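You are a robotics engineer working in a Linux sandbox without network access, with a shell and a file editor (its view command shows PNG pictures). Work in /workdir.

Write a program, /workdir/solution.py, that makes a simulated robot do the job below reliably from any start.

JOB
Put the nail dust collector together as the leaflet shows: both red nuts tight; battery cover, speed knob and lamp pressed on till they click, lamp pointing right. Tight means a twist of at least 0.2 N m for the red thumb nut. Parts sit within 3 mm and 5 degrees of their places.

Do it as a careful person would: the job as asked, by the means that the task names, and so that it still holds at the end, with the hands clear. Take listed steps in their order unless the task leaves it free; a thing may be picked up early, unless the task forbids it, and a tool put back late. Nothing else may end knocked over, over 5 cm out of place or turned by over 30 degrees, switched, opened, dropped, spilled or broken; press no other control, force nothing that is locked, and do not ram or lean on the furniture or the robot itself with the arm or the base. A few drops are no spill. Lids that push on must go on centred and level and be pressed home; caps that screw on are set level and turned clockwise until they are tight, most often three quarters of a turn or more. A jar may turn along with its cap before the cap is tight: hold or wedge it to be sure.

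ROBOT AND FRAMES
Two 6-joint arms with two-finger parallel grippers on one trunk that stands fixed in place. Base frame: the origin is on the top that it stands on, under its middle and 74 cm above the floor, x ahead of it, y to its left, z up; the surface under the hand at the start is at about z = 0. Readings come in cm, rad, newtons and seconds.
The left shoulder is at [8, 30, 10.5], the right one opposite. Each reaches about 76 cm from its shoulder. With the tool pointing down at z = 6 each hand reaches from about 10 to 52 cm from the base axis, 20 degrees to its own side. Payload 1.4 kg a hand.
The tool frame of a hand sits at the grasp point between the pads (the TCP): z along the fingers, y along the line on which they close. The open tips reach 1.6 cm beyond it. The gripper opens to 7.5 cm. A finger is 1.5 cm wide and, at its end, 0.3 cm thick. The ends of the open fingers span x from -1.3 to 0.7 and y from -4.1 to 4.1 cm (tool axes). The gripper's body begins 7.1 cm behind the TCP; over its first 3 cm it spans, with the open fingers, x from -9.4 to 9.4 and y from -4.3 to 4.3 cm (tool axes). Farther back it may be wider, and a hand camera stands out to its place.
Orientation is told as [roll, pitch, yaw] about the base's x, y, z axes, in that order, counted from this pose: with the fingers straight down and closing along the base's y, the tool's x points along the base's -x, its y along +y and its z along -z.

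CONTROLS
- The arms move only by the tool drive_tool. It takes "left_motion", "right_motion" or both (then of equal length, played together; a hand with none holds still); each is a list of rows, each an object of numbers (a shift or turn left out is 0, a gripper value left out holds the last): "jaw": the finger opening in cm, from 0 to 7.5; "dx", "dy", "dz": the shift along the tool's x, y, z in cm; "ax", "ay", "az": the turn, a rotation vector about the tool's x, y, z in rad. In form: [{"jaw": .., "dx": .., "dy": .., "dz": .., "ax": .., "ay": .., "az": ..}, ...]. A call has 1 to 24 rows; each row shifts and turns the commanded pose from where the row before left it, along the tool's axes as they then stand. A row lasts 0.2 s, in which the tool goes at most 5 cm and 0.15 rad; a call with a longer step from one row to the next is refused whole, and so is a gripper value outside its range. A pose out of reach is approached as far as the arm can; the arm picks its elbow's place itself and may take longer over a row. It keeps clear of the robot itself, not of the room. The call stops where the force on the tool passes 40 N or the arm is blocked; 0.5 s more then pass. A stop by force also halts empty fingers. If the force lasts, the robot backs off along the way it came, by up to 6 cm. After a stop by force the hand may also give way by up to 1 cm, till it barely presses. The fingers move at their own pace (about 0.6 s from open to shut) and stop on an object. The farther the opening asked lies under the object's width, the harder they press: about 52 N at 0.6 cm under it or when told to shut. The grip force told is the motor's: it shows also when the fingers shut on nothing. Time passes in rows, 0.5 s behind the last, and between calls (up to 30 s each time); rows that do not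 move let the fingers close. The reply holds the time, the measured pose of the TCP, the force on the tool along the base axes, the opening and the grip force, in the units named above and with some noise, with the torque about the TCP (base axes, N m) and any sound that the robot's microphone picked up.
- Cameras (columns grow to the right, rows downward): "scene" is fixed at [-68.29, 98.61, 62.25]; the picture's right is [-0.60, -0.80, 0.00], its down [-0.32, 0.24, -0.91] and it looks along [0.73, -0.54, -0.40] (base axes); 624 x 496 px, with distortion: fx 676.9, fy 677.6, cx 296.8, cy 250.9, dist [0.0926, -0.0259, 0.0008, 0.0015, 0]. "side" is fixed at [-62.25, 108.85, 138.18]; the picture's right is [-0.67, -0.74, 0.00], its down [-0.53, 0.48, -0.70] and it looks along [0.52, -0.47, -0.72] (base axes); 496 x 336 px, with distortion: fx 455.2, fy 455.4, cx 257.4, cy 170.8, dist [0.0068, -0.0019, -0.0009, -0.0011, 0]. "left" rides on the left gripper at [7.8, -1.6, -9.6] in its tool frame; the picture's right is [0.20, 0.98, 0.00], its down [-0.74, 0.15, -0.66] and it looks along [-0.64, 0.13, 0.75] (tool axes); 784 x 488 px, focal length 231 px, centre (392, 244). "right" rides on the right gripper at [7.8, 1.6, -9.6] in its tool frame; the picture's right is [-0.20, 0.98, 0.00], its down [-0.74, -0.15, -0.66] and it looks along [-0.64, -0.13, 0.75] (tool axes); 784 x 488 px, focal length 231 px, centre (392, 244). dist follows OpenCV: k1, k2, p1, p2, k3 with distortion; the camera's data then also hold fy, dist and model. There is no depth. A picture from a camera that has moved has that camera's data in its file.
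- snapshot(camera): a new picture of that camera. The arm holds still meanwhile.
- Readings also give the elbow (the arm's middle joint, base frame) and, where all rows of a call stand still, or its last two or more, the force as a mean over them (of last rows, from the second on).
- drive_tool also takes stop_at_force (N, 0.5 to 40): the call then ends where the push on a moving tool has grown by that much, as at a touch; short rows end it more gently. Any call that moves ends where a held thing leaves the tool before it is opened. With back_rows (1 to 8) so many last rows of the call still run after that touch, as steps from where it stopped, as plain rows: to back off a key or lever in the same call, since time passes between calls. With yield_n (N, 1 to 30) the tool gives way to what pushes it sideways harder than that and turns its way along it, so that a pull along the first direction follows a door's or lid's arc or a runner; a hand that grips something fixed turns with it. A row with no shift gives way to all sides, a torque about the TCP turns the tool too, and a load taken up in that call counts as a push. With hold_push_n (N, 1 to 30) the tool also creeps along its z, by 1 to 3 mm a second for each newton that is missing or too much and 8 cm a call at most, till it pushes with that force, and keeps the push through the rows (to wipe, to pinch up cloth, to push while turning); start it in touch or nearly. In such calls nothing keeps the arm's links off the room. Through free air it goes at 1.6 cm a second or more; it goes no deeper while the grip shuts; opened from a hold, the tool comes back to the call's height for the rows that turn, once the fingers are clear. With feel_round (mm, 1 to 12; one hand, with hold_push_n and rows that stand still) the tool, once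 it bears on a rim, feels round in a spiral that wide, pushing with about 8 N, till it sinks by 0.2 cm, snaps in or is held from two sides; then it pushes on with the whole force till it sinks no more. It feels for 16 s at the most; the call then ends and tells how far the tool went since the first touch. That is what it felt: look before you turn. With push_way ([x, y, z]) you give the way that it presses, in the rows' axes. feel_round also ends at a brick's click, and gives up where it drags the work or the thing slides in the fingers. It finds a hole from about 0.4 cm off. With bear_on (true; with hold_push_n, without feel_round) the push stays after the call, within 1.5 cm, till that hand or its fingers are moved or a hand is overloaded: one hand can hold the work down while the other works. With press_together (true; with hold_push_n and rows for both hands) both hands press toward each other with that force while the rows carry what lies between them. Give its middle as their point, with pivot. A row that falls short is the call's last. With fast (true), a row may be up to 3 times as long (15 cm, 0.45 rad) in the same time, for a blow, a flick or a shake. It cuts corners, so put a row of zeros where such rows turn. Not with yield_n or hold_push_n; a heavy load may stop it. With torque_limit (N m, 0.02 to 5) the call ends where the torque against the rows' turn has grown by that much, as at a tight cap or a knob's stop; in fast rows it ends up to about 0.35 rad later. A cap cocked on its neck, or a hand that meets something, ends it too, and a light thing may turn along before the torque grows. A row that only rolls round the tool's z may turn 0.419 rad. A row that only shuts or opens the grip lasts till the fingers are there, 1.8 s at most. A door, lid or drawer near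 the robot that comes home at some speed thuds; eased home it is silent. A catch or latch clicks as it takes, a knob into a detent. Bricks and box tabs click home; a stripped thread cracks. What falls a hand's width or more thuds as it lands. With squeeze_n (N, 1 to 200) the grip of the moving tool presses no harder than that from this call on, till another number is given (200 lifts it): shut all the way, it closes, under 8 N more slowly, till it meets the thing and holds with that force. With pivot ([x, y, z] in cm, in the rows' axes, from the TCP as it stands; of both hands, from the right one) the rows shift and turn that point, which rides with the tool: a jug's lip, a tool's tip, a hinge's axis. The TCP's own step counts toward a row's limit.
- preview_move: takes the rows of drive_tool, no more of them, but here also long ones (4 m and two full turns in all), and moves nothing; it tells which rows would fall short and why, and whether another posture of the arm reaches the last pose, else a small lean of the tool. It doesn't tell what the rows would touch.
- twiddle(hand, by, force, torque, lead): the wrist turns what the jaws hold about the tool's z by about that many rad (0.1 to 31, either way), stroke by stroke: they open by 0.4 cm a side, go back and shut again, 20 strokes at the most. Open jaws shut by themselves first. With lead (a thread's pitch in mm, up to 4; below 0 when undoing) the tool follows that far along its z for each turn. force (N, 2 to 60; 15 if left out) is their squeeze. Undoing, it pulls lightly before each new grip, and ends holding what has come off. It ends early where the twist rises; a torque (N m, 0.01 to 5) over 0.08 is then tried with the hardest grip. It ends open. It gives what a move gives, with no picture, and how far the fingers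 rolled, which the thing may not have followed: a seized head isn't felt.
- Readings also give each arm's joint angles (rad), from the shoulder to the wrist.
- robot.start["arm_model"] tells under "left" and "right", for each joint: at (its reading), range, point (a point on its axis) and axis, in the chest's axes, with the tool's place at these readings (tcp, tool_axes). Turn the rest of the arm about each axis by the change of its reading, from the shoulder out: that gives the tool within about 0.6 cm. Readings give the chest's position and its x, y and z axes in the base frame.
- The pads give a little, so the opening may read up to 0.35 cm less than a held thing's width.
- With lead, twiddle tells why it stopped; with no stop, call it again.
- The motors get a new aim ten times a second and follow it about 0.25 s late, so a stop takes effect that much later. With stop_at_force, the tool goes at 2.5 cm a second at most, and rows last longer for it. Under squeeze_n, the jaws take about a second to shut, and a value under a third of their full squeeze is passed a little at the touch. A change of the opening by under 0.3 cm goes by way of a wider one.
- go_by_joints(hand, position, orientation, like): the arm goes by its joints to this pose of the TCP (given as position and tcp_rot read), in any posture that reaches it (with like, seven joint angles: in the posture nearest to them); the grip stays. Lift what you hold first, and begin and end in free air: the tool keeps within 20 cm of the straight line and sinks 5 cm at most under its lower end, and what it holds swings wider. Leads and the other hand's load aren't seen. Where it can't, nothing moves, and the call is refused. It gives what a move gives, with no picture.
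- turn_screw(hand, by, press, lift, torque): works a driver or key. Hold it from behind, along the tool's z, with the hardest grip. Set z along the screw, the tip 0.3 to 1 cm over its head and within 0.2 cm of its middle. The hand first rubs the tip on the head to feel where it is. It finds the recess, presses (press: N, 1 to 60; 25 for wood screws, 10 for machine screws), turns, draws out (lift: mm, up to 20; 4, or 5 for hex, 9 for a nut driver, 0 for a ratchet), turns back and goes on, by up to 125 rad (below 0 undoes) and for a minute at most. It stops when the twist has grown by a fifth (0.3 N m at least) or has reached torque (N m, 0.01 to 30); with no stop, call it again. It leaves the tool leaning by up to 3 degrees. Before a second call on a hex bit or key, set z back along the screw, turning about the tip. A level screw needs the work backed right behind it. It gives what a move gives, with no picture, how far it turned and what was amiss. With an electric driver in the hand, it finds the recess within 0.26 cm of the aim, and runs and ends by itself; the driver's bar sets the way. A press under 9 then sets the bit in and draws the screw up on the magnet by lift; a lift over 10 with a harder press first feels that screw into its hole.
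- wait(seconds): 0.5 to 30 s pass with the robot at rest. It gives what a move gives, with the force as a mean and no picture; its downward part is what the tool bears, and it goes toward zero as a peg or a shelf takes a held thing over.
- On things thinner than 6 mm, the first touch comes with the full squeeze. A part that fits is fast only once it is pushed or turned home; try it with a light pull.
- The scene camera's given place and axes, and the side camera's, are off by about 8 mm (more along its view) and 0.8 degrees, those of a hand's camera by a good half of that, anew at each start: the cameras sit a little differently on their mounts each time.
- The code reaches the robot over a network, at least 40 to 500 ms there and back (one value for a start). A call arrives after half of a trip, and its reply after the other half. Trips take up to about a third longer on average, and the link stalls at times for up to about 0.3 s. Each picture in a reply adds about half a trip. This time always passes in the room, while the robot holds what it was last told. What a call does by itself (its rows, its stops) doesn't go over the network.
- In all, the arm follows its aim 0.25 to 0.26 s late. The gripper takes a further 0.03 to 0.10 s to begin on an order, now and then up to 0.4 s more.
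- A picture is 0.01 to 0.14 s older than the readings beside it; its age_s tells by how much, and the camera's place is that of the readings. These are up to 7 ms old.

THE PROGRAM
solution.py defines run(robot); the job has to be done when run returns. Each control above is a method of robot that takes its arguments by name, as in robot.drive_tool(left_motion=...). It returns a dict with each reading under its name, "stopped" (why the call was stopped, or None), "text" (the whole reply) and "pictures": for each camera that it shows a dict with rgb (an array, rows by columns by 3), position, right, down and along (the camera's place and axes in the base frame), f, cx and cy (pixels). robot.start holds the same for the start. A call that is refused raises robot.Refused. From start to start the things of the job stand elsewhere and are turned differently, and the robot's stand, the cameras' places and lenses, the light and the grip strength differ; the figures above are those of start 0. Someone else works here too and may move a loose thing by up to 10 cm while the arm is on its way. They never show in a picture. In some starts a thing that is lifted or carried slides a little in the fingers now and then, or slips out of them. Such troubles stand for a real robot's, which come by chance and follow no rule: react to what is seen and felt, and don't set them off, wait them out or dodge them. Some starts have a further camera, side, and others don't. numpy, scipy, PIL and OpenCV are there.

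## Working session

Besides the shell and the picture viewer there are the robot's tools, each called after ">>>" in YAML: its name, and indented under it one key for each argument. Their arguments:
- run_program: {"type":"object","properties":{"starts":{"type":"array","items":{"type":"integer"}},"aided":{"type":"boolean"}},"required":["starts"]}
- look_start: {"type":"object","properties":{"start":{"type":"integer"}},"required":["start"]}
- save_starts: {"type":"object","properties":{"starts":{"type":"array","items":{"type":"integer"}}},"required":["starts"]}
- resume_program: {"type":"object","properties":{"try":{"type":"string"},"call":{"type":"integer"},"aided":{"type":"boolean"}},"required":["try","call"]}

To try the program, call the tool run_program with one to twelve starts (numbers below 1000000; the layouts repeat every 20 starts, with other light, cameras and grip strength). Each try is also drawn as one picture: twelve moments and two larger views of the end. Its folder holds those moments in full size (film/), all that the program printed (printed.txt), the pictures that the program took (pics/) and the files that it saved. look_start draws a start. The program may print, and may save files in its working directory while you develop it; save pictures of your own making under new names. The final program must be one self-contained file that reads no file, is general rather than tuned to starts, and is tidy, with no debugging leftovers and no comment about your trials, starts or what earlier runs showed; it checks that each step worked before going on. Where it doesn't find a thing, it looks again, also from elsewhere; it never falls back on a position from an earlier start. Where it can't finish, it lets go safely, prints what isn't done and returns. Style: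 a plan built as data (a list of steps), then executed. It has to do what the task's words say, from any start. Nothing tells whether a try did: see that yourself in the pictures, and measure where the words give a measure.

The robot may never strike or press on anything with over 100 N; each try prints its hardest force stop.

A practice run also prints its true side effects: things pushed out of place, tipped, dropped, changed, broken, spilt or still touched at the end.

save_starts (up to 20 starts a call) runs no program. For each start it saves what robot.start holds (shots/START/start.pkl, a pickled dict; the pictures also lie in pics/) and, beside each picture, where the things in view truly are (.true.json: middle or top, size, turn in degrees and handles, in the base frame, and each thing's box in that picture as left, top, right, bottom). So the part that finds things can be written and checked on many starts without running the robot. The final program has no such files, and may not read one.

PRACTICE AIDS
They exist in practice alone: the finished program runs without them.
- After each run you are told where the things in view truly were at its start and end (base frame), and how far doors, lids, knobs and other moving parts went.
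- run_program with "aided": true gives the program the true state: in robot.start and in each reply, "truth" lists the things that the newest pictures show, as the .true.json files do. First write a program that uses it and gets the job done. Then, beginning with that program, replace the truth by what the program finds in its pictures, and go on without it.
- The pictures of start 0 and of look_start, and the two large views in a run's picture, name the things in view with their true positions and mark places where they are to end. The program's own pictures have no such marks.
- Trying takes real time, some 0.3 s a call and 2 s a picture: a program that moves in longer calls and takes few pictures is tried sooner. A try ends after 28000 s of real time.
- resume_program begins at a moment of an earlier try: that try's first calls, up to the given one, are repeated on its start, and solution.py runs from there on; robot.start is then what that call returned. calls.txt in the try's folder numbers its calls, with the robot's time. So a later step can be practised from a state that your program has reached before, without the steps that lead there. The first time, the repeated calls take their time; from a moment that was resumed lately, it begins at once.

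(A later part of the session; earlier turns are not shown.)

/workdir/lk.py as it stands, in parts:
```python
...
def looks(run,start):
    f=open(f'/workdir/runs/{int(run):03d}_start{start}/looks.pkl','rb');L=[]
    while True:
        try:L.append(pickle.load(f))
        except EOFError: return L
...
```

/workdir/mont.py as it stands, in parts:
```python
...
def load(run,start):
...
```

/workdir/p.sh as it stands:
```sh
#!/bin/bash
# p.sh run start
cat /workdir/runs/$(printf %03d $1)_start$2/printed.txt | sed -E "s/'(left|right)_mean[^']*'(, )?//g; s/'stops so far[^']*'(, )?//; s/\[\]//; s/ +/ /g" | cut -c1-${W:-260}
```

```bash
cd /workdir && ls runs runs/026_start10 | head -120; W=220 bash p.sh 26 10 | tail -70
```

```text
runs:
002_start0
003_start0
004_start11
004_start18
004_start9
005_start10
006_start11
006_start18
006_start9
007_start0
007_start1
007_start2
007_start3
007_start4
007_start5
007_start6
007_start7
007_start8
007_start9
008_start10
008_start18
009_start10
010_start10
011_start10
012_start10
013_start10
014_start10
015_start10
016_start10
017_start10
018_start11
018_start14
018_start18
018_start3
018_start30
019_start10
020_start10
021_start10
022_start10
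023_start10
024_start10
025_start10
026_start10

runs/026_start10:
calls.txt
fail.pkl
film
film.png
log.pkl
looks.pkl
pics
printed.txt
s10.pkl
s11.pkl
s12.pkl
s5.pkl
s6.pkl
s7.pkl
s8.pkl
s9.pkl
solution.py
 > wrist rest ins [-0.06 -0.22 0.74 0.17] [ 0.12 -0.12] [ 0.35 -0.18 -0.21] True T[ 0.36 0.52] z0.80 yaw-179 tilt1
 #314 t425.9 r [ 34.51 -16.32 12.61] F [2.8, 0.2, 3.5] [0.13, 0.16, 0.01] g 4.76 50.3 
 look #315 nudge [ 0.00 0.04 0.06 0.23 -0.13 -0.08] housing 0.88/0.75/776| rest 0.88/0.47/631[ 0.02 -0.02 -0.02 -0.00 -0.07 -0.00]
 > wrist rest ins [-0.01 -0.09 0.71 0.09] [ 0.12 -0.12] [ 0.35 -0.12 -0.30] True T[ 0.50 0.69] z0.80 yaw-179 tilt1
 #316 t428.5 r [ 34.74 -16.10 12.63] F [3.4, 0.1, 4.5] [-0.01, 0.16, 0.05] g 4.76 51.1 
 look #317 nudge [ 0.00 0.01 0.05 0.20 -0.09 -0.10] housing 0.83/0.69/852| rest 0.88/0.46/655[ 0.01 0.03 0.01 0.10 -0.04 0.03]
 > wrist rest ins [-0.14 0.23 0.73 -0.23] [-0.16 0.04] [ 0.35 -0.14 -0.36] True T[ 0.48 1.01] z0.80 yaw-180 tilt1
 #318 t431.0 r [ 34.45 -16.20 12.63] F [3.2, 0.1, 4.7] [-0.02, 0.13, -0.02] g 4.76 50.5 
 look #319 nudge [ 0.01 0.04 0.07 0.21 -0.17 -0.06] housing 0.90/0.71/799| rest 0.88/0.48/637[-0.00 -0.03 -0.02 -0.03 0.10 -0.04]
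 > wrist rest ins [-0.15 -0.14 0.72 -0.43] [-0.16 0.04] [ 0.34 -0.24 -0.23] True T[ 0.41 0.71] z0.80 yaw-180 tilt1
 #320 t433.6 r [ 34.59 -16.23 12.68] F [0.9, -1.4, 2.7] [0.11, 0.15, 0.05] g 4.76 51.0 
 look #321 nudge [ 0.02 0.03 0.07 0.21 -0.11 -0.07] housing 0.87/0.74/795| rest 0.82/0.45/633[ 0.01 0.01 -0.02 0.08 -0.15 -0.02]
 > wrist rest ins [-0.05 -0.03 0.75 0.13] [-0.16 0.04] [ 0.33 -0.15 0.01] True T[ 0.55 0.88] z0.70 yaw-179 tilt1
 #322 t436.2 r [ 34.50 -16.39 12.69] F [1.4, -0.1, 3.3] [0.08, 0.11, -0.02] g 4.76 50.9 
 look #323 nudge [ 0.01 0.03 0.07 0.21 -0.18 -0.10] housing 0.87/0.70/819| rest 0.84/0.45/636[-0.01 0.00 -0.00 0.03 0.10 0.03]
 > wrist rest ins [ 0.03 -0.17 0.75 0.14] [ 0.12 -0.12] [ 0.28 -0.11 -0.06] True T[ 0.50 0.69] z0.70 yaw-179 tilt1
 #324 t438.8 r [ 34.66 -16.26 12.71] F [-0.4, -1.4, 2.9] [0.05, 0.08, -0.03] g 4.76 50.5 
 look #325 nudge [ 0.04 -0.08 0.05 0.11 0.01 -0.17] housing 0.74/0.72/899[-0.01 -0.05 -0.00 -0.00 0.00 -0.19]| rest 0.82/0.45/625[ 0.04 0.11 0.00 -0.02 -0.21 0.10]
 > wrist rest ins [-0.01 0.17 0.79 0.41] [-0.16 0.04] [ 0.32 -0.08 -0.14] True T[ 0.55 0.88] z0.70 yaw-179 tilt1
 #326 t441.4 r [ 34.58 -16.01 12.62] F [3.3, -0.2, 4.1] [0.0, 0.13, -0.01] g 4.76 51.2 
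 look #327 nudge [-0.01 0.05 0.07 0.17 -0.03 -0.11] housing 0.87/0.68/997[ 0.06 0.04 0.00 -0.00 0.00 -0.12]| rest 0.89/0.48/634[-0.05 -0.13 0.00 0.10 0.10 -0.07]
 > wrist rest ins [-0.41 -0.01 0.70 -0.12] [-0.16 0.04] [ 0.24 -0.16 -0.36] True T[ 0.33 0.84] z0.80 yaw-180 tilt1
 #328 t444.0 r [ 34.63 -16.27 12.61] F [2.4, 1.3, 3.6] [-0.23, 0.11, -0.01] g 4.76 51.1 
 look #329 nudge [ 0.01 0.02 0.07 0.22 -0.10 -0.01] housing 0.87/0.63/793| rest 0.87/0.47/638[ 0.00 0.03 -0.00 0.01 0.13 -0.12]
 > wrist rest ins [-0.21 -0.01 0.69 -0.20] [-0.16 0.04] [ 0.35 -0.13 -0.30] True T[ 0.43 0.81] z0.80 yaw-180 tilt1
 #330 t446.5 r [ 34.75 -16.56 12.65] F [1.8, -0.8, 2.7] [0.11, 0.13, -0.01] g 4.76 51.3 
 look #331 nudge [ 0.02 0.03 0.08 0.23 -0.12 -0.07] housing 0.88/0.72/790| rest 0.85/0.43/637[ 0.01 -0.00 -0.02 0.11 -0.04 0.04]
 > wrist rest ins [ 0.13 0.01 0.72 -0.19] [ 0.16 0.00] [ 0.35 -0.10 -0.19] True T[ 0.77 0.93] z0.80 yaw-180 tilt1
 #332 t449.1 r [ 34.62 -16.56 12.66] F [1.6, -0.8, 2.5] [0.1, 0.12, -0.02] g 4.76 51.0 
 look #333 nudge [ 0.03 0.03 0.08 0.21 -0.09 -0.07] housing 0.86/0.72/813| rest 0.84/0.46/622[ 0.02 -0.00 -0.02 0.01 -0.04 -0.01]
 > wrist rest ins [ 0.12 -0.15 0.72 -0.23] [ 0.12 -0.12] [ 0.35 -0.11 -0.08] True T[ 0.84 0.81] z0.80 yaw-180 tilt1
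 #334 t451.6 r [ 34.82 -16.35 12.66] F [1.7, 0.3, 3.2] [0.1, 0.13, -0.02] g 4.76 51.5 
 look #335 nudge [ 0.03 -0.04 0.05 0.13 0.00 -0.12] housing 0.77/0.71/917| rest 0.83/0.43/626[ 0.02 0.07 0.02 0.03 -0.08 0.09]
 > wrist rest ins [-0.01 0.19 0.74 0.34] [-0.12 0.04] [ 0.35 -0.10 0.04] True T[ 0.60 1.08] z0.80 yaw-179 tilt1
 #336 t454.2 r [ 34.61 -16.14 12.61] F [4.6, 0.7, 4.3] [-0.04, 0.15, 0.03] g 4.76 51.4 
 look #337 nudge [ 0.04 0.01 0.06 0.13 -0.01 -0.07] housing 0.86/0.76/937| rest 0.87/0.44/643[-0.01 -0.04 -0.01 0.05 0.07 -0.04]
 > wrist rest ins [-0.27 -0.01 0.68 -0.11] [-0.12 0.04] [ 0.29 -0.18 -0.15] True T[ 0.46 0.91] z0.80 yaw-180 tilt0
 #338 t456.8 r [ 34.65 -16.18 12.62] F [0.9, -0.4, 2.2] [0.13, 0.11, -0.02] g 4.76 50.9 
 look #339 nudge [ 0.02 0.04 0.07 0.21 -0.08 -0.04] housing 0.89/0.67/796| rest 0.84/0.48/643[-0.02 -0.03 -0.00 0.07 0.09 -0.06]
 > wrist rest ins [-0.24 -0.01 0.67 -0.15] [-0.12 0.04] [ 0.35 -0.16 -0.08] True T[ 0.55 0.88] z0.80 yaw-180 tilt1
 #340 t459.3 r [ 34.74 -16.17 12.60] F [1.6, 0.1, 2.9] [0.13, 0.15, 0.0] g 4.76 51.1 
 look #341 nudge [ 0.04 -0.05 0.04 0.05 0.02 -0.13] housing 0.73/0.72/932| rest 0.85/0.49/627[ 0.04 0.09 0.01 -0.05 -0.07 0.17]
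 > wrist rest ins [-0.19 0.16 0.68 0.41] [-0.12 0.04] [ 0.35 -0.13 -0.00] True T[ 0.48 1.01] z0.80 yaw-179 tilt0
 #342 t462.0 r [ 34.57 -16.24 12.61] F [-1.0, 0.0, 1.1] [0.07, 0.09, 0.01] g 4.76 51.5 
 look #343 nudge [ 0.01 0.04 0.07 0.22 -0.08 -0.02] housing 0.88/0.65/793| rest 0.85/0.45/641[-0.05 -0.07 -0.01 0.24 0.12 -0.16]
 > wrist rest ins [-0.22 -0.09 0.66 -0.30] [-0.12 0.04] [ 0.35 -0.20 -0.23] True T[ 0.43 0.81] z0.80 yaw-180 tilt1
 #344 t464.5 r [ 34.69 -16.29 12.64] F [1.2, -1.0, 1.7] [0.08, 0.16, 0.0] g 4.76 50.6 
 look #345 nudge [ 0.02 0.05 0.07 0.20 -0.08 -0.05] housing 0.93/0.71/798| rest 0.85/0.45/635[ 0.02 -0.01 -0.02 0.09 -0.03 0.03]
 > wrist rest ins [-0.13 -0.04 0.69 -0.12] [-0.12 0.04] [ 0.35 -0.13 -0.06] True T[ 0.55 0.88] z0.80 yaw-180 tilt1
 #346 t467.1 r [ 34.82 -16.52 12.63] F [1.8, 0.8, 2.6] [0.1, 0.14, -0.01] g 4.76 51.0 
 look #347 nudge [ 0.01 0.04 0.06 0.17 -0.16 -0.08] housing 0.91/0.74/793| rest 0.82/0.49/643[-0.01 0.01 0.01 -0.08 0.05 0.01]
 > wrist rest ins [ 0.09 0.01 0.70 0.17] [ 0.20 -0.04] [ 0.35 -0.08 0.00] True T[ 0.77 0.93] z0.80 yaw-179 tilt0
 #348 t469.7 r [ 34.69 -16.57 12.58] F [1.9, 0.5, 2.5] [0.09, 0.12, -0.01] g 4.76 51.1 
 look #349 nudge [ 0.01 0.04 0.07 0.19 -0.19 -0.07] housing 0.91/0.70/815| rest 0.82/0.47/641[-0.00 0.00 -0.01 0.02 0.03 -0.03]
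 > wrist rest ins [ 0.08 -0.17 0.66 0.08] [ 0.20 -0.08] [ 0.35 -0.11 -0.09] True T[ 0.75 0.84] z0.80 yaw-179 tilt0
 #350 t472.3 r [ 34.82 -16.61 12.56] F [2.5, 0.1, 2.2] [0.1, 0.16, -0.02] g 4.76 50.9 
 look #351 nudge [ 0.02 0.04 0.07 0.16 -0.15 -0.07] housing 0.90/0.70/816| rest 0.84/0.47/640[ 0.01 -0.00 -0.01 0.00 0.01 0.02]
 > wrist rest ins [ 0.12 -0.08 0.63 0.03] [ 0.20 -0.04] [ 0.35 -0.06 -0.13] True T[ 0.77 0.93] z0.80 yaw-179 tilt0
Traceback (most recent call last):
 File "solution.py", line 1651, in run
 try: skill(job,job.parts[name])
 ~~~~~^^^^^^^^^^^^^^^^^^^^^
 File "solution.py", line 1497, in place
 self.insert(arm, part, place)
 ~~~~~~~~~~~^^^^^^^^^^^^^^^^^^
 File "solution.py", line 1486, in insert
 raise Trouble("the %s does not go in" % part.name)
<run_path>.Trouble: the wrist rest does not go in
STATE fail call 351
 
```

```bash
cd /workdir && W=230 bash p.sh 26 10 | sed -n '/STEP 12/,/#285/p'; python lk.py 26 10 265,267,271,349 1
```

```text
=== STEP 12 place wrist rest 17.528561187
STATE s12 call 248
 > wrist rest PICK right 28.000000000000007 0.0 4.74 T[ 43.40 13.60] z-8.60 yaw59 tilt0
 #249 t343.3 r [ 52.02 -50.50 14.23] F [-11.0, 5.1, -3.6] [0.02, -0.03, -0.02] g 3.53 0.1 
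 #250 t344.4 r [ 52.02 -50.51 14.25] F [-1.9, 1.2, -1.4] [-0.03, -0.01, -0.02] g 6.52 0.0 
 look #251 nudge [-0.02 -0.01 -0.01 -0.01 -0.05 0.14] brush 0.56/0.89/254| rest 0.79/0.75/418
 #252 t347.1 r [ 56.09 -55.66 8.08] F [-0.1, -0.6, 1.3] [-0.02, 0.02, -0.02] g 6.52 0.1 
 look #253 nudge [ 0.02 0.03 -0.05 -0.03 0.03 0.04] rest 0.89/0.67/560| brush 0.66/0.91/393
 #254 t349.2 r [ 56.00 -55.82 3.63] F [2.8, -1.9, 0.7] [0.03, 0.07, 0.01] g 6.52 0.0 
 look #255 nudge [-0.02 0.03 -0.04 -0.06 0.10 0.09] brush 0.63/0.75/456| rest 0.82/0.72/690
 #256 t350.4 r [ 56.16 -55.94 3.73] F [4.1, -1.8, 0.7] [0.02, 0.03, -0.05] g 6.52 0.0 
 #257 t351.2 r [ 56.05 -56.10 3.74] F [0.4, -0.7, -1.3] [0.0, 0.02, -0.02] g 6.52 0.1 
 #258 t352.1 r [ 56.09 -56.11 3.84] F [2.7, -0.7, 0.1] [-0.01, -0.01, 0.0] g 6.52 0.0 
 #259 t353.7 r [ 56.01 -56.05 3.93] F [2.9, -2.3, 0.3] [0.06, 0.12, -0.01] g 4.76 51.3 {'squeeze_n': 200} 
 #260 t355.1 r [ 55.49 -55.63 4.82] F [-2.8, 0.1, -2.8] [0.0, -0.02, -0.04] g 4.76 51.2 
 look #261 nudge [ 0.00 0.00 0.00 0.00 0.00 0.00] rest 0.88/0.63/638[ 0.02 0.00 -0.04 0.10 0.33 0.04]
 #262 t361.3 r [ 32.23 -20.34 20.41] F [2.7, 0.8, 1.0] [0.0, 0.04, -0.02] g 4.76 51.2 
 look #263 nudge [ 0.01 0.09 -0.03 -0.13 0.01 0.01] housing 0.99/0.59/445| rest 0.80/0.52/641[ 0.02 -0.12 0.03 -0.33 -0.05 0.05]
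 #264 t363.3 r [ 33.72 -15.97 14.19] F [1.3, 0.4, 1.3] [-0.05, 0.05, -0.04] g 4.76 51.3 
 look #265 nudge [-0.05 0.14 -0.06 0.10 0.04 0.05] housing 0.98/0.72/655| rest 0.87/0.45/639[-0.04 -0.10 0.07 0.06 -0.04 -0.14]
 #266 t364.4 r [ 33.87 -15.90 13.82] F [-0.6, -0.9, -0.8] [-0.05, -0.01, -0.01] g 4.76 51.7 
 > wrist rest ins [ 0.08 0.08 1.98 -0.10] [ 0.00 0.00] [ 0.00 0.00 0.00] False T[ 0.07 0.18] z1.70 yaw-180 tilt1
 #267 t365.3 r [ 33.77 -15.88 13.36] F [1.4, -0.7, -0.3] [-0.02, -0.02, -0.03] g 4.76 51.3 
 > wrist rest ins [ 0.05 -0.02 1.53 -0.07] [ 0.00 0.00] [-0.05 -0.04 0.06] False T[ 0.07 0.18] z1.30 yaw-180 tilt1
 #268 t366.8 r [ 33.84 -15.84 13.00] F [-0.2, -1.5, -0.3] [-0.03, 0.01, -0.03] g 4.76 51.2 
 > wrist rest ins [ 0.03 0.06 1.16 -0.04] [ 0.00 0.00] [-0.07 -0.03 0.10] False T[ 0.07 0.18] z0.90 yaw-180 tilt1
 #269 t367.6 r [ 33.88 -15.74 12.76] F [1.5, 0.4, 0.3] [0.01, 0.05, -0.05] g 4.76 50.8 
 > wrist rest ins [-0.05 0.13 0.92 0.07] [ 0.00 0.00] [-0.09 -0.07 0.12] False T[-0.00 0.30] z0.70 yaw-180 tilt1
 #270 t368.4 r [ 33.86 -15.57 12.66] F [1.8, 1.0, 3.0] [0.1, 0.11, 0.0] g 4.76 51.1 
 look #271 nudge [-0.07 0.07 -0.06 0.11 0.04 0.08] housing 0.98/0.68/593| rest 0.84/0.51/639[-0.03 0.05 0.03 -0.06 0.03 -0.07]
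 > wrist rest ins [-0.31 0.18 0.84 0.01] [ 0.00 0.00] [-0.06 -0.14 0.08] True T[-0.20 0.35] z0.80 yaw-180 tilt1
 #272 t370.9 r [ 33.61 -15.74 12.63] F [0.9, 1.2, 3.9] [-0.03, 0.09, -0.03] g 4.76 51.1 
 look #273 nudge [-0.06 0.09 -0.05 0.11 -0.01 0.02] housing 0.99/0.69/609| rest 0.89/0.50/640[-0.00 -0.04 0.00 -0.01 -0.17 -0.17]
 > wrist rest ins [-0.23 -0.17 0.83 -0.12] [ 0.00 0.00] [ 0.11 -0.24 0.07] True T[-0.30 -0.04] z0.80 yaw-180 tilt1
 #274 t373.5 r [ 33.83 -15.95 12.64] F [0.3, 0.5, 2.4] [-0.15, 0.02, 0.0] g 4.76 50.9 
 look #275 nudge [-0.05 0.07 -0.04 0.11 -0.04 0.00] housing 0.98/0.73/611| rest 0.86/0.45/646[-0.01 0.01 0.00 0.05 0.19 0.15]
 > wrist rest ins [-0.01 -0.01 0.84 0.50] [ 0.00 0.00] [ 0.23 -0.14 0.14] True T[ 0.07 0.18] z0.70 yaw-179 tilt1
 #276 t376.1 r [ 33.86 -16.03 12.58] F [-0.3, 0.6, 1.6] [-0.12, 0.01, 0.02] g 4.76 50.5 
 look #277 nudge [-0.05 0.07 -0.04 0.12 -0.03 0.00] housing 0.98/0.71/624| rest 0.85/0.44/655[-0.01 -0.00 0.00 0.14 -0.02 0.02]
 > wrist rest ins [ 0.09 -0.04 0.79 0.04] [ 0.08 0.00] [ 0.24 -0.14 -0.14] True T[ 0.07 0.18] z0.60 yaw-180 tilt1
 #278 t378.7 r [ 33.99 -15.91 12.63] F [2.0, -0.5, 2.8] [-0.09, 0.12, -0.01] g 4.76 50.7 
 look #279 nudge [-0.05 0.07 -0.03 0.16 -0.05 -0.01] housing 0.88/0.78/677| rest 0.82/0.45/640[-0.02 0.00 -0.01 -0.02 0.06 -0.00]
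 > wrist rest ins [-0.06 0.07 0.83 0.00] [ 0.00 0.08] [ 0.23 -0.12 -0.16] True T[-0.00 0.30] z0.80 yaw-180 tilt1
 #280 t381.3 r [ 34.04 -16.00 12.63] F [2.6, 0.4, 3.9] [-0.08, 0.08, -0.05] g 4.76 50.9 
 look #281 nudge [-0.04 0.07 -0.01 0.18 -0.06 -0.02] housing 0.87/0.80/740| rest 0.85/0.50/638[-0.01 -0.00 -0.01 -0.04 0.05 -0.01]
 > wrist rest ins [-0.03 0.04 0.83 0.03] [ 0.04 0.08] [ 0.26 -0.12 -0.16] True T[ 0.02 0.40] z0.80 yaw-180 tilt1
 #282 t383.9 r [ 34.01 -16.01 12.63] F [-2.6, 0.0, 1.8] [-0.07, 0.07, -0.02] g 4.76 51.3 
 look #283 nudge [-0.03 0.06 -0.01 0.16 -0.13 -0.06] housing 0.90/0.80/693| rest 0.86/0.47/632[-0.01 0.00 -0.00 -0.03 0.11 0.03]
 > wrist rest ins [-0.02 -0.01 0.83 -0.10] [-0.04 -0.08] [ 0.30 -0.10 -0.18] True T[ 0.09 0.28] z0.80 yaw-180 tilt1
 #284 t386.6 r [ 34.19 -16.11 12.70] F [1.5, -0.1, 1.6] [0.08, 0.13, 0.03] g 4.76 51.2 
 look #285 nudge [-0.03 0.06 0.00 0.20 -0.09 -0.07] housing 0.82/0.72/774| rest 0.78/0.46/633[-0.00 -0.01 -0.01 0.07 -0.11 0.01]Traceback (most recent call last):
  File "/workdir/lk.py", line 28, in <module>
    k=float(sys.argv[4]) if len(sys.argv)>4 else 1;ims=[render(L[abs(n)],k,n>0) for n in ns]
                                                               ~^^^^^^^^
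KeyError: 267
```

View /workdir/v/a.png

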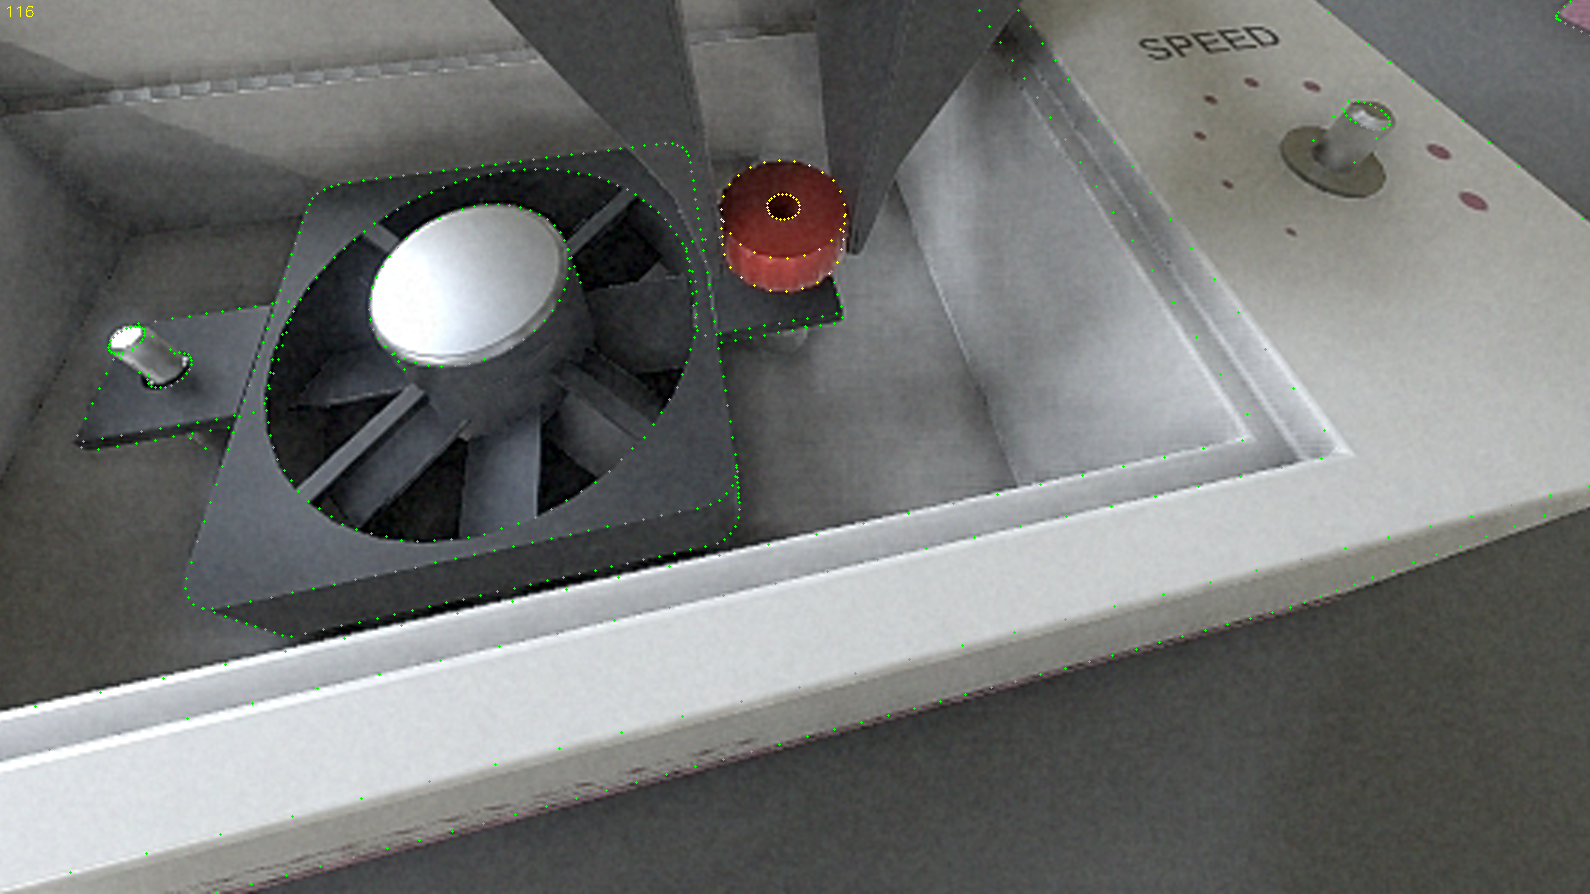

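```bash
cd /workdir && python lk.py 26 10 263,265,271,349 1
```

```text
(no output)
```

View /workdir/v/a.png

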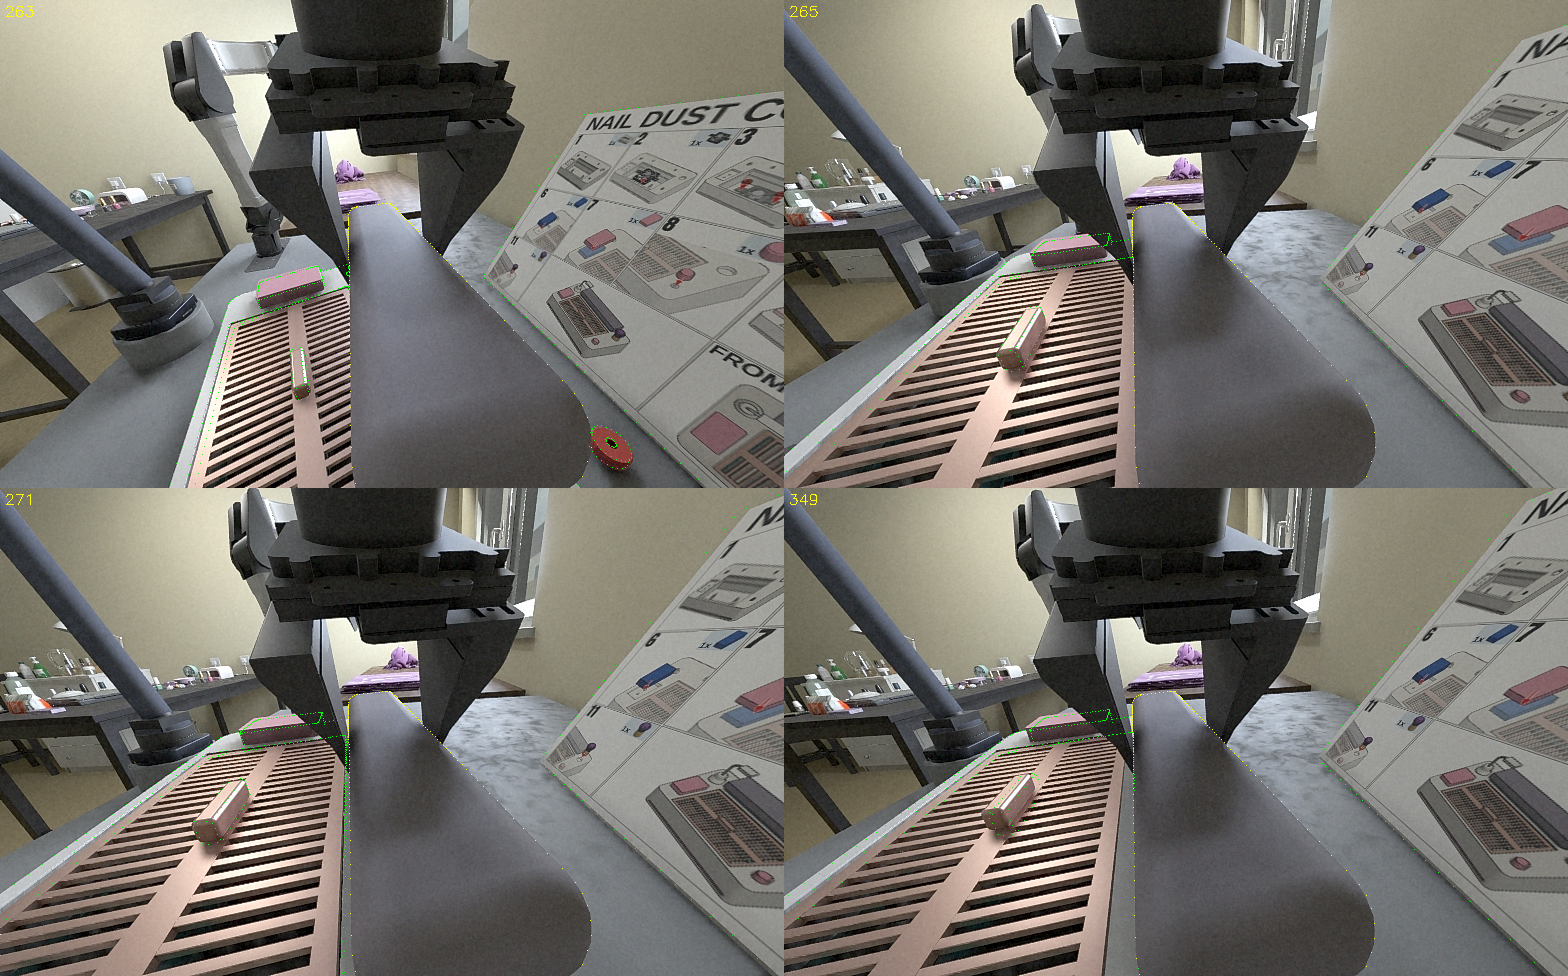

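```bash
cd /workdir && W=200 bash p.sh 26 10 | grep -E "^ >|STEP|heard" | sed -n '1,75p'; python - <<'E'
import json,glob
for f in glob.glob('/workdir/shots/10/pics/*.true.json'):
    d=json.load(open(f))
    print(f,[k for k in d])
    for t in d['things']: print({k:v for k,v in t.items() if k!='box'})
    break
E
```

```text
=== STEP 5 place filter 0.728348924
 > filter PICK right 14.0 0.0 1.0 T[-28.46 14.41] z-5.35 yaw-92 tilt0
 > filter ins [ 0.06 -0.10 3.76 -0.08] [ 0.00 0.00] [ 0.00 0.00 0.00] False T[ 0.07 -0.12] z3.55 yaw0 tilt1
 > filter ins [ 0.07 -0.12 3.18 -0.14] [ 0.00 0.00] [-0.03 0.06 0.05] False T[ 0.07 -0.12] z3.05 yaw0 tilt1
 > filter ins [ 0.01 -0.16 2.59 -0.14] [ 0.00 0.00] [-0.07 0.12 0.13] False T[ 0.05 -0.22] z2.45 yaw0 tilt1
 > filter ins [-0.02 -0.02 1.93 0.11] [ 0.00 0.00] [-0.08 0.21 0.20] False T[ 0.00 0.00] z1.85 yaw0 tilt0
 > filter ins [-0.08 0.07 1.28 0.01] [ 0.00 0.00] [-0.08 0.21 0.20] False T[ 0.00 0.00] z1.25 yaw0 tilt0
 > filter ins [-0.07 0.03 0.61 0.10] [ 0.00 0.00] [-0.08 0.21 0.20] False T[ 0.00 0.00] z0.55 yaw0 tilt0
 > filter ins [ 0.03 0.07 0.04 -0.02] [ 0.00 0.00] [-0.08 0.21 0.20] False T[ 0.03 0.10] z-0.05 yaw0 tilt0
 > filter ins [ 0.03 0.04 -0.20 -0.15] [ 0.00 0.00] [-0.08 0.21 0.20] False T[ 0.03 0.10] z-0.15 yaw0 tilt0
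 > filter ins [-0.03 0.09 -0.12 0.02] [ 0.00 0.00] [-0.08 0.21 0.20] True T[ 0.03 0.10] z-0.15 yaw0 tilt0
 > filter PLACED [-0.01 0.10 -0.10 0.05 0.03 0.04] T[ 0.03 0.10] z-0.15 yaw0 tilt0
=== STEP 6 place grille 3.643160348
 > grille PICK left 28.000000000000007 0.0 0.82 T[-22.56 40.15] z-8.28 yaw-119 tilt0
 > grille ins [-0.07 0.09 0.18 0.04] [ 0.00 0.00] [ 0.00 0.00 0.00] False T[-0.19 0.05] z0.12 yaw-180 tilt0
 > grille ins [-0.07 0.09 0.26 -0.01] [ 0.00 0.00] [ 0.04 -0.05 -0.02] True T[-0.19 0.05] z0.12 yaw-180 tilt0
 > grille ins [-0.04 -0.08 0.28 -0.06] [ 0.00 0.00] [ 0.08 -0.10 -0.02] True T[-0.12 -0.07] z0.22 yaw-180 tilt0
 > grille ins [ 0.09 -0.04 -0.17 -0.13] [ 0.04 0.00] [ 0.10 -0.06 0.01] False T[-0.02 -0.10] z-0.38 yaw-180 tilt0
 > grille ins [ 0.12 -0.04 -0.21 0.05] [ 0.04 0.00] [ 0.08 -0.03 0.08] True T[-0.02 -0.10] z-0.38 yaw-180 tilt0
 > grille PLACED [-0.03 -0.01 -0.24 1.98 0.38 0.22] T[-0.02 -0.10] z-0.38 yaw-180 tilt0
=== STEP 7 place battery 6.549553855
 > battery PICK right 0.0 0.0 3.6 T[ 60.71 -14.21] z-7.62 yaw-107 tilt0
 > battery ins [ 0.05 0.02 1.35 -0.28] [ 0.00 0.00] [ 0.00 0.00 0.00] False T[-0.15 0.04] z1.28 yaw0 tilt1
 > battery ins [ 0.09 0.00 0.54 -0.22] [ 0.00 0.00] [-0.03 -0.01 0.16] False T[-0.15 0.04] z0.48 yaw0 tilt1
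 > battery ins [ 0.06 0.03 -0.09 -0.15] [ 0.00 0.00] [-0.07 -0.01 0.27] False T[-0.15 0.04] z-0.12 yaw0 tilt1
 > battery ins [ 0.07 0.02 -0.06 -0.19] [ 0.00 0.00] [-0.07 -0.01 0.27] True T[-0.15 0.04] z-0.12 yaw0 tilt2
 > battery PLACED [ 0.08 -0.03 -0.11 0.14 0.29 -0.50] T[-0.15 0.04] z-0.12 yaw0 tilt0
=== STEP 8 place battery cover 8.771725228
 > battery cover PICK right 0.0 0.0 4.42 T[ 57.18 5.12] z-8.60 yaw14 tilt0
 > battery cover ins [ 0.12 -0.21 1.87 0.16] [ 0.00 0.00] [ 0.00 0.00 0.00] False T[-0.12 -0.27] z1.80 yaw-1 tilt1
 > battery cover ins [-0.01 -0.10 1.49 -0.19] [ 0.00 0.00] [-0.06 0.12 -0.09] False T[-0.20 -0.15] z1.50 yaw-1 tilt1
 > battery cover ins [-0.01 -0.08 1.11 -0.28] [ 0.00 0.00] [-0.06 0.17 0.02] False T[-0.20 -0.15] z1.10 yaw-1 tilt1
 > battery cover ins [-0.00 -0.06 0.93 -0.01] [ 0.00 0.00] [-0.05 0.22 0.17] False T[-0.17 -0.06] z1.00 yaw-1 tilt1
 > battery cover ins [-0.01 -0.04 0.91 -0.06] [ 0.00 0.00] [-0.05 0.25 0.18] True T[-0.17 -0.06] z0.70 yaw-1 tilt1
 > battery cover ins [ 0.03 0.11 0.41 -0.01] [ 0.04 0.04] [-0.05 0.27 0.21] False T[-0.15 0.04] z0.40 yaw-1 tilt1
 > battery cover ins [ 0.05 0.08 -0.01 -0.05] [ 0.04 0.04] [-0.04 0.23 0.22] False T[-0.15 0.04] z0.00 yaw-1 tilt1
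 #169 t255.7 r [19.50 -3.06 11.05] F [1.1, 0.6, 4.3] [0.18, 0.05, -0.01] g 4.37 51.0 ['heard: snap']
 > battery cover ins [-0.04 0.10 -0.15 -0.00] [ 0.04 0.04] [-0.04 0.23 0.22] False T[-0.15 0.04] z-0.10 yaw-1 tilt0
 > battery cover ins [ 0.01 0.10 -0.15 -0.12] [ 0.04 0.04] [-0.04 0.23 0.22] True T[-0.15 0.04] z-0.10 yaw-1 tilt0
 > battery cover PLACED [ 0.06 0.13 -0.16 0.77 0.16 -0.27] T[-0.15 0.04] z-0.10 yaw-1 tilt0
=== STEP 9 press battery cover 11.607294662
 #184 t268.8 r [19.83 -3.20 10.90] F [-1.4, -1.4, 0.2] [0.04, -0.01, 0.0] g 4.37 50.7 {'squeeze_n': 200} ['heard: pop']
 #185 t270.4 r [19.67 -3.18 10.85] F [-1.4, -0.9, 6.4] [0.04, -0.08, 0.14] g 4.37 51.2 ['heard: snap']
 > battery cover push 8 T[-0.15 0.04] z-0.10 yaw-1 tilt0
 > battery cover push 13 T[-0.15 0.04] z-0.10 yaw-1 tilt0
 > battery cover push 18 T[-0.15 0.04] z-0.10 yaw-1 tilt0
 > battery cover push 23 T[-0.15 0.04] z-0.10 yaw-1 tilt0
 > battery cover push 28 T[-0.15 0.04] z-0.10 yaw-1 tilt0
 > battery cover push 33 T[-0.15 0.04] z-0.10 yaw-1 tilt0
 > battery cover push 38 T[-0.15 0.04] z-0.10 yaw-1 tilt0
 > battery cover PRESSED [ 0.08 0.16 -0.22 0.79 0.38 -0.22] T[-0.15 0.04] z-0.10 yaw-1 tilt0
=== STEP 10 place speed knob 12.845118957
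 > speed knob PICK right 0.0 0.0 2.6 T[ 10.57 -20.18] z-8.60 yaw-80 tilt0
 > speed knob ins [-0.14 -0.14 2.11 -0.04] [ 0.00 0.00] [ 0.00 0.00 0.00] False T[-0.14 -0.30] z2.10 yaw9 tilt1
 > speed knob ins [-0.03 -0.05 1.78 0.03] [ 0.00 0.00] [ 0.08 0.08 0.02] False T[-0.02 -0.23] z1.80 yaw9 tilt1
 > speed knob ins [ 0.01 -0.05 1.51 0.15] [ 0.00 0.00] [ 0.09 0.11 0.00] False T[-0.02 -0.23] z1.50 yaw9 tilt1
 > speed knob ins [ 0.03 0.03 1.15 0.13] [ 0.00 0.00] [ 0.09 0.13 -0.08] False T[ 0.01 -0.13] z1.20 yaw9 tilt1
 > speed knob ins [ 0.03 -0.00 0.92 0.20] [ 0.00 0.00] [ 0.07 0.12 -0.15] False T[ 0.01 -0.13] z0.90 yaw9 tilt1
 > speed knob ins [ 0.06 -0.02 0.67 0.08] [ 0.00 0.00] [ 0.06 0.12 -0.26] False T[ 0.11 -0.15] z0.70 yaw9 tilt1
 > speed knob ins [ 0.04 0.01 0.37 0.08] [ 0.00 0.00] [ 0.02 0.13 -0.31] False T[ 0.11 -0.15] z0.40 yaw9 tilt1
 #221 t315.5 r [ 24.33 -32.91 10.87] F [2.2, -1.0, 3.6] [0.22, 0.09, -0.05] g 2.44 51.5 ['heard: snap']
 > speed knob ins [ 0.08 -0.02 0.00 0.11] [ 0.00 0.00] [ 0.00 0.13 -0.35] False T[ 0.11 -0.15] z0.00 yaw9 tilt1
 > speed knob ins [ 0.09 0.03 0.01 0.02] [ 0.00 0.00] [ 0.00 0.13 -0.35] True T[ 0.11 -0.15] z0.00 yaw9 tilt1
 > speed knob PLACED [ 0.13 0.02 0.02 -0.04 -0.20 0.02] T[ 0.11 -0.15] z0.00 yaw9 tilt0
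=== STEP 11 press speed knob 16.258679155
 > speed knob push 8 T[ 0.11 -0.15] z0.00 yaw10 tilt0
 > speed knob push 13 T[ 0.11 -0.15] z0.00 yaw10 tilt0
 > speed knob push 18 T[ 0.11 -0.15] z0.00 yaw10 tilt0
 > speed knob push 23 T[ 0.11 -0.15] z0.00 yaw10 tilt0
 > speed knob push 28 T[ 0.11 -0.15] z0.00 yaw10 tilt0
 > speed knob push 33 T[ 0.11 -0.15] z0.00 yaw10 tilt0
 > speed knob push 38 T[ 0.11 -0.15] z0.00 yaw11 tilt0
 > speed knob PRESSED [ 0.14 0.03 0.01 -0.21 0.08 0.02] T[ 0.11 -0.15] z0.00 yaw11 tilt0
=== STEP 12 place wrist rest 17.528561187
 > wrist rest PICK right 28.000000000000007 0.0 4.74 T[ 43.40 13.60] z-8.60 yaw59 tilt0
/workdir/shots/10/pics/000_side.true.json ['time_s', 'things']
{'name': 'dust collector housing', 'centre': [26.4, -17.9, 4.8], 'size': [33.2, 20.0, 9.6], 'yaw': -76.0, 'tilt': 0, 'foot_top_z': [0.0, 9.6]}
{'name': 'fan unit', 'centre': [22.1, -44.1, 2.0], 'size': [14.2, 8.8, 4.0], 'yaw': 178.0, 'tilt': 0, 'foot_top_z': [0.0, 4.0]}
{'name': 'pleated filter', 'centre': [31.1, 12.6, 1.3], 'size': [20.4, 12.4, 2.5], 'yaw': -168.0, 'tilt': 0, 'foot_top_z': [0.0, 2.5]}
{'name': 'metal grille', 'centre': [57.5, 13.1, 0.9], 'size': [21.4, 13.4, 1.8], 'yaw': 165.0, 'tilt': 0, 'foot_top_z': [0.0, 1.8]}
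{'name': 'battery pack', 'centre': [21.6, -67.6, 1.2], 'size': [3.6, 7.0, 2.3], 'yaw': 177.0, 'tilt': 0, 'foot_top_z': [0.0, 2.3]}
{'name': 'dust brush', 'centre': [52.3, -65.6, 3.4], 'size': [3.6, 3.6, 6.8], 'yaw': -10.0, 'tilt': 0, 'foot_top_z': [0.0, 6.8]}
{'name': 'wrist rest', 'centre': [57.0, -55.0, 1.7], 'size': [22.2, 4.8, 3.4], 'yaw': -17.0, 'tilt': 0, 'foot_top_z': [0.0, 3.4]}
{'name': 'red thumb nut', 'centre': [31.4, -55.0, 0.8], 'size': [2.6, 2.6, 1.6], 'yaw': 51.0, 'tilt': 0, 'foot_top_z': [0.0, 1.6]}
{'name': 'red thumb nut', 'centre': [47.9, -25.7, 0.8], 'size': [2.6, 2.6, 1.6], 'yaw': -137.0, 'tilt': 0, 'foot_top_z': [0.0, 1.6]}
{'name': 'battery cover', 'centre': [39.5, -59.5, 0.9], 'size': [4.4, 7.7, 1.7], 'yaw': -62.0, 'tilt': 0, 'foot_top_z': [0.0, 1.7]}
{'name': 'speed knob', 'centre': [7.4, -47.6, 0.9], 'size': [2.6, 2.6, 1.7], 'yaw': -156.0, 'tilt': 0, 'foot_top_z': [0.0, 1.7]}
{'name': 'clip-on lamp', 'centre': [24.4, -58.2, 4.9], 'size': [6.7, 3.4, 9.8], 'yaw': 88.0, 'tilt': 0, 'foot_top_z': [0.0, 9.8]}
```

```bash
cd /workdir && python - <<'E'
from lk import *
L=looks(26,10);print([l['n'] for l in L])
for l in L:
    if l['n'] in (139,175,227,265):
        print([ (t['centre'],t['foot_top_z'],t['tilt']) for t in l['truth'] if 'grille' in t['name'] or 'filter' in t['name']])
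E
python lk.py 26 10 139,175,227,163 1
```

```text
[46, 48, 50, 58, 60, 62, 72, 76, 80, 82, 84, 93, 95, 97, 100, 102, 105, 109, 114, 116, 118, 125, 128, 130, 135, 139, 142, 144, 146, 155, 158, 160, 166, 171, 175, 177, 179, 181, 195, 198, 200, 202, 209, 211, 213, 223, 227, 229, 231, 233, 248, 251, 253, 255, 261, 263, 265, 271, 273, 275, 277, 279, 281, 283, 285, 287, 289, 291, 293, 295, 297, 299, 301, 303, 305, 307, 309, 311, 313, 315, 317, 319, 321, 323, 325, 327, 329, 331, 333, 335, 337, 339, 341, 343, 345, 347, 349, 351]
[([24.1, -18.5, 6.5], [5.2, 7.7], 0), ([23.9, -18.5, 8.8], [7.9, 9.7], 0)]
[([24.1, -18.5, 6.5], [5.2, 7.7], 0), ([23.9, -18.5, 8.8], [7.9, 9.7], 0)]
[([24.1, -18.5, 6.5], [5.2, 7.7], 0), ([23.9, -18.5, 8.8], [7.9, 9.7], 0)]
[([24.1, -18.5, 6.5], [5.2, 7.7], 0), ([23.9, -18.5, 8.8], [7.9, 9.7], 0)]Traceback (most recent call last):
  File "/workdir/lk.py", line 28, in <module>
    k=float(sys.argv[4]) if len(sys.argv)>4 else 1;ims=[render(L[abs(n)],k,n>0) for n in ns]
                                                               ~^^^^^^^^
KeyError: 163
```

```bash
cd /workdir && python lk.py 26 10 109,175,227,209 1
```

```text
(no output)
```

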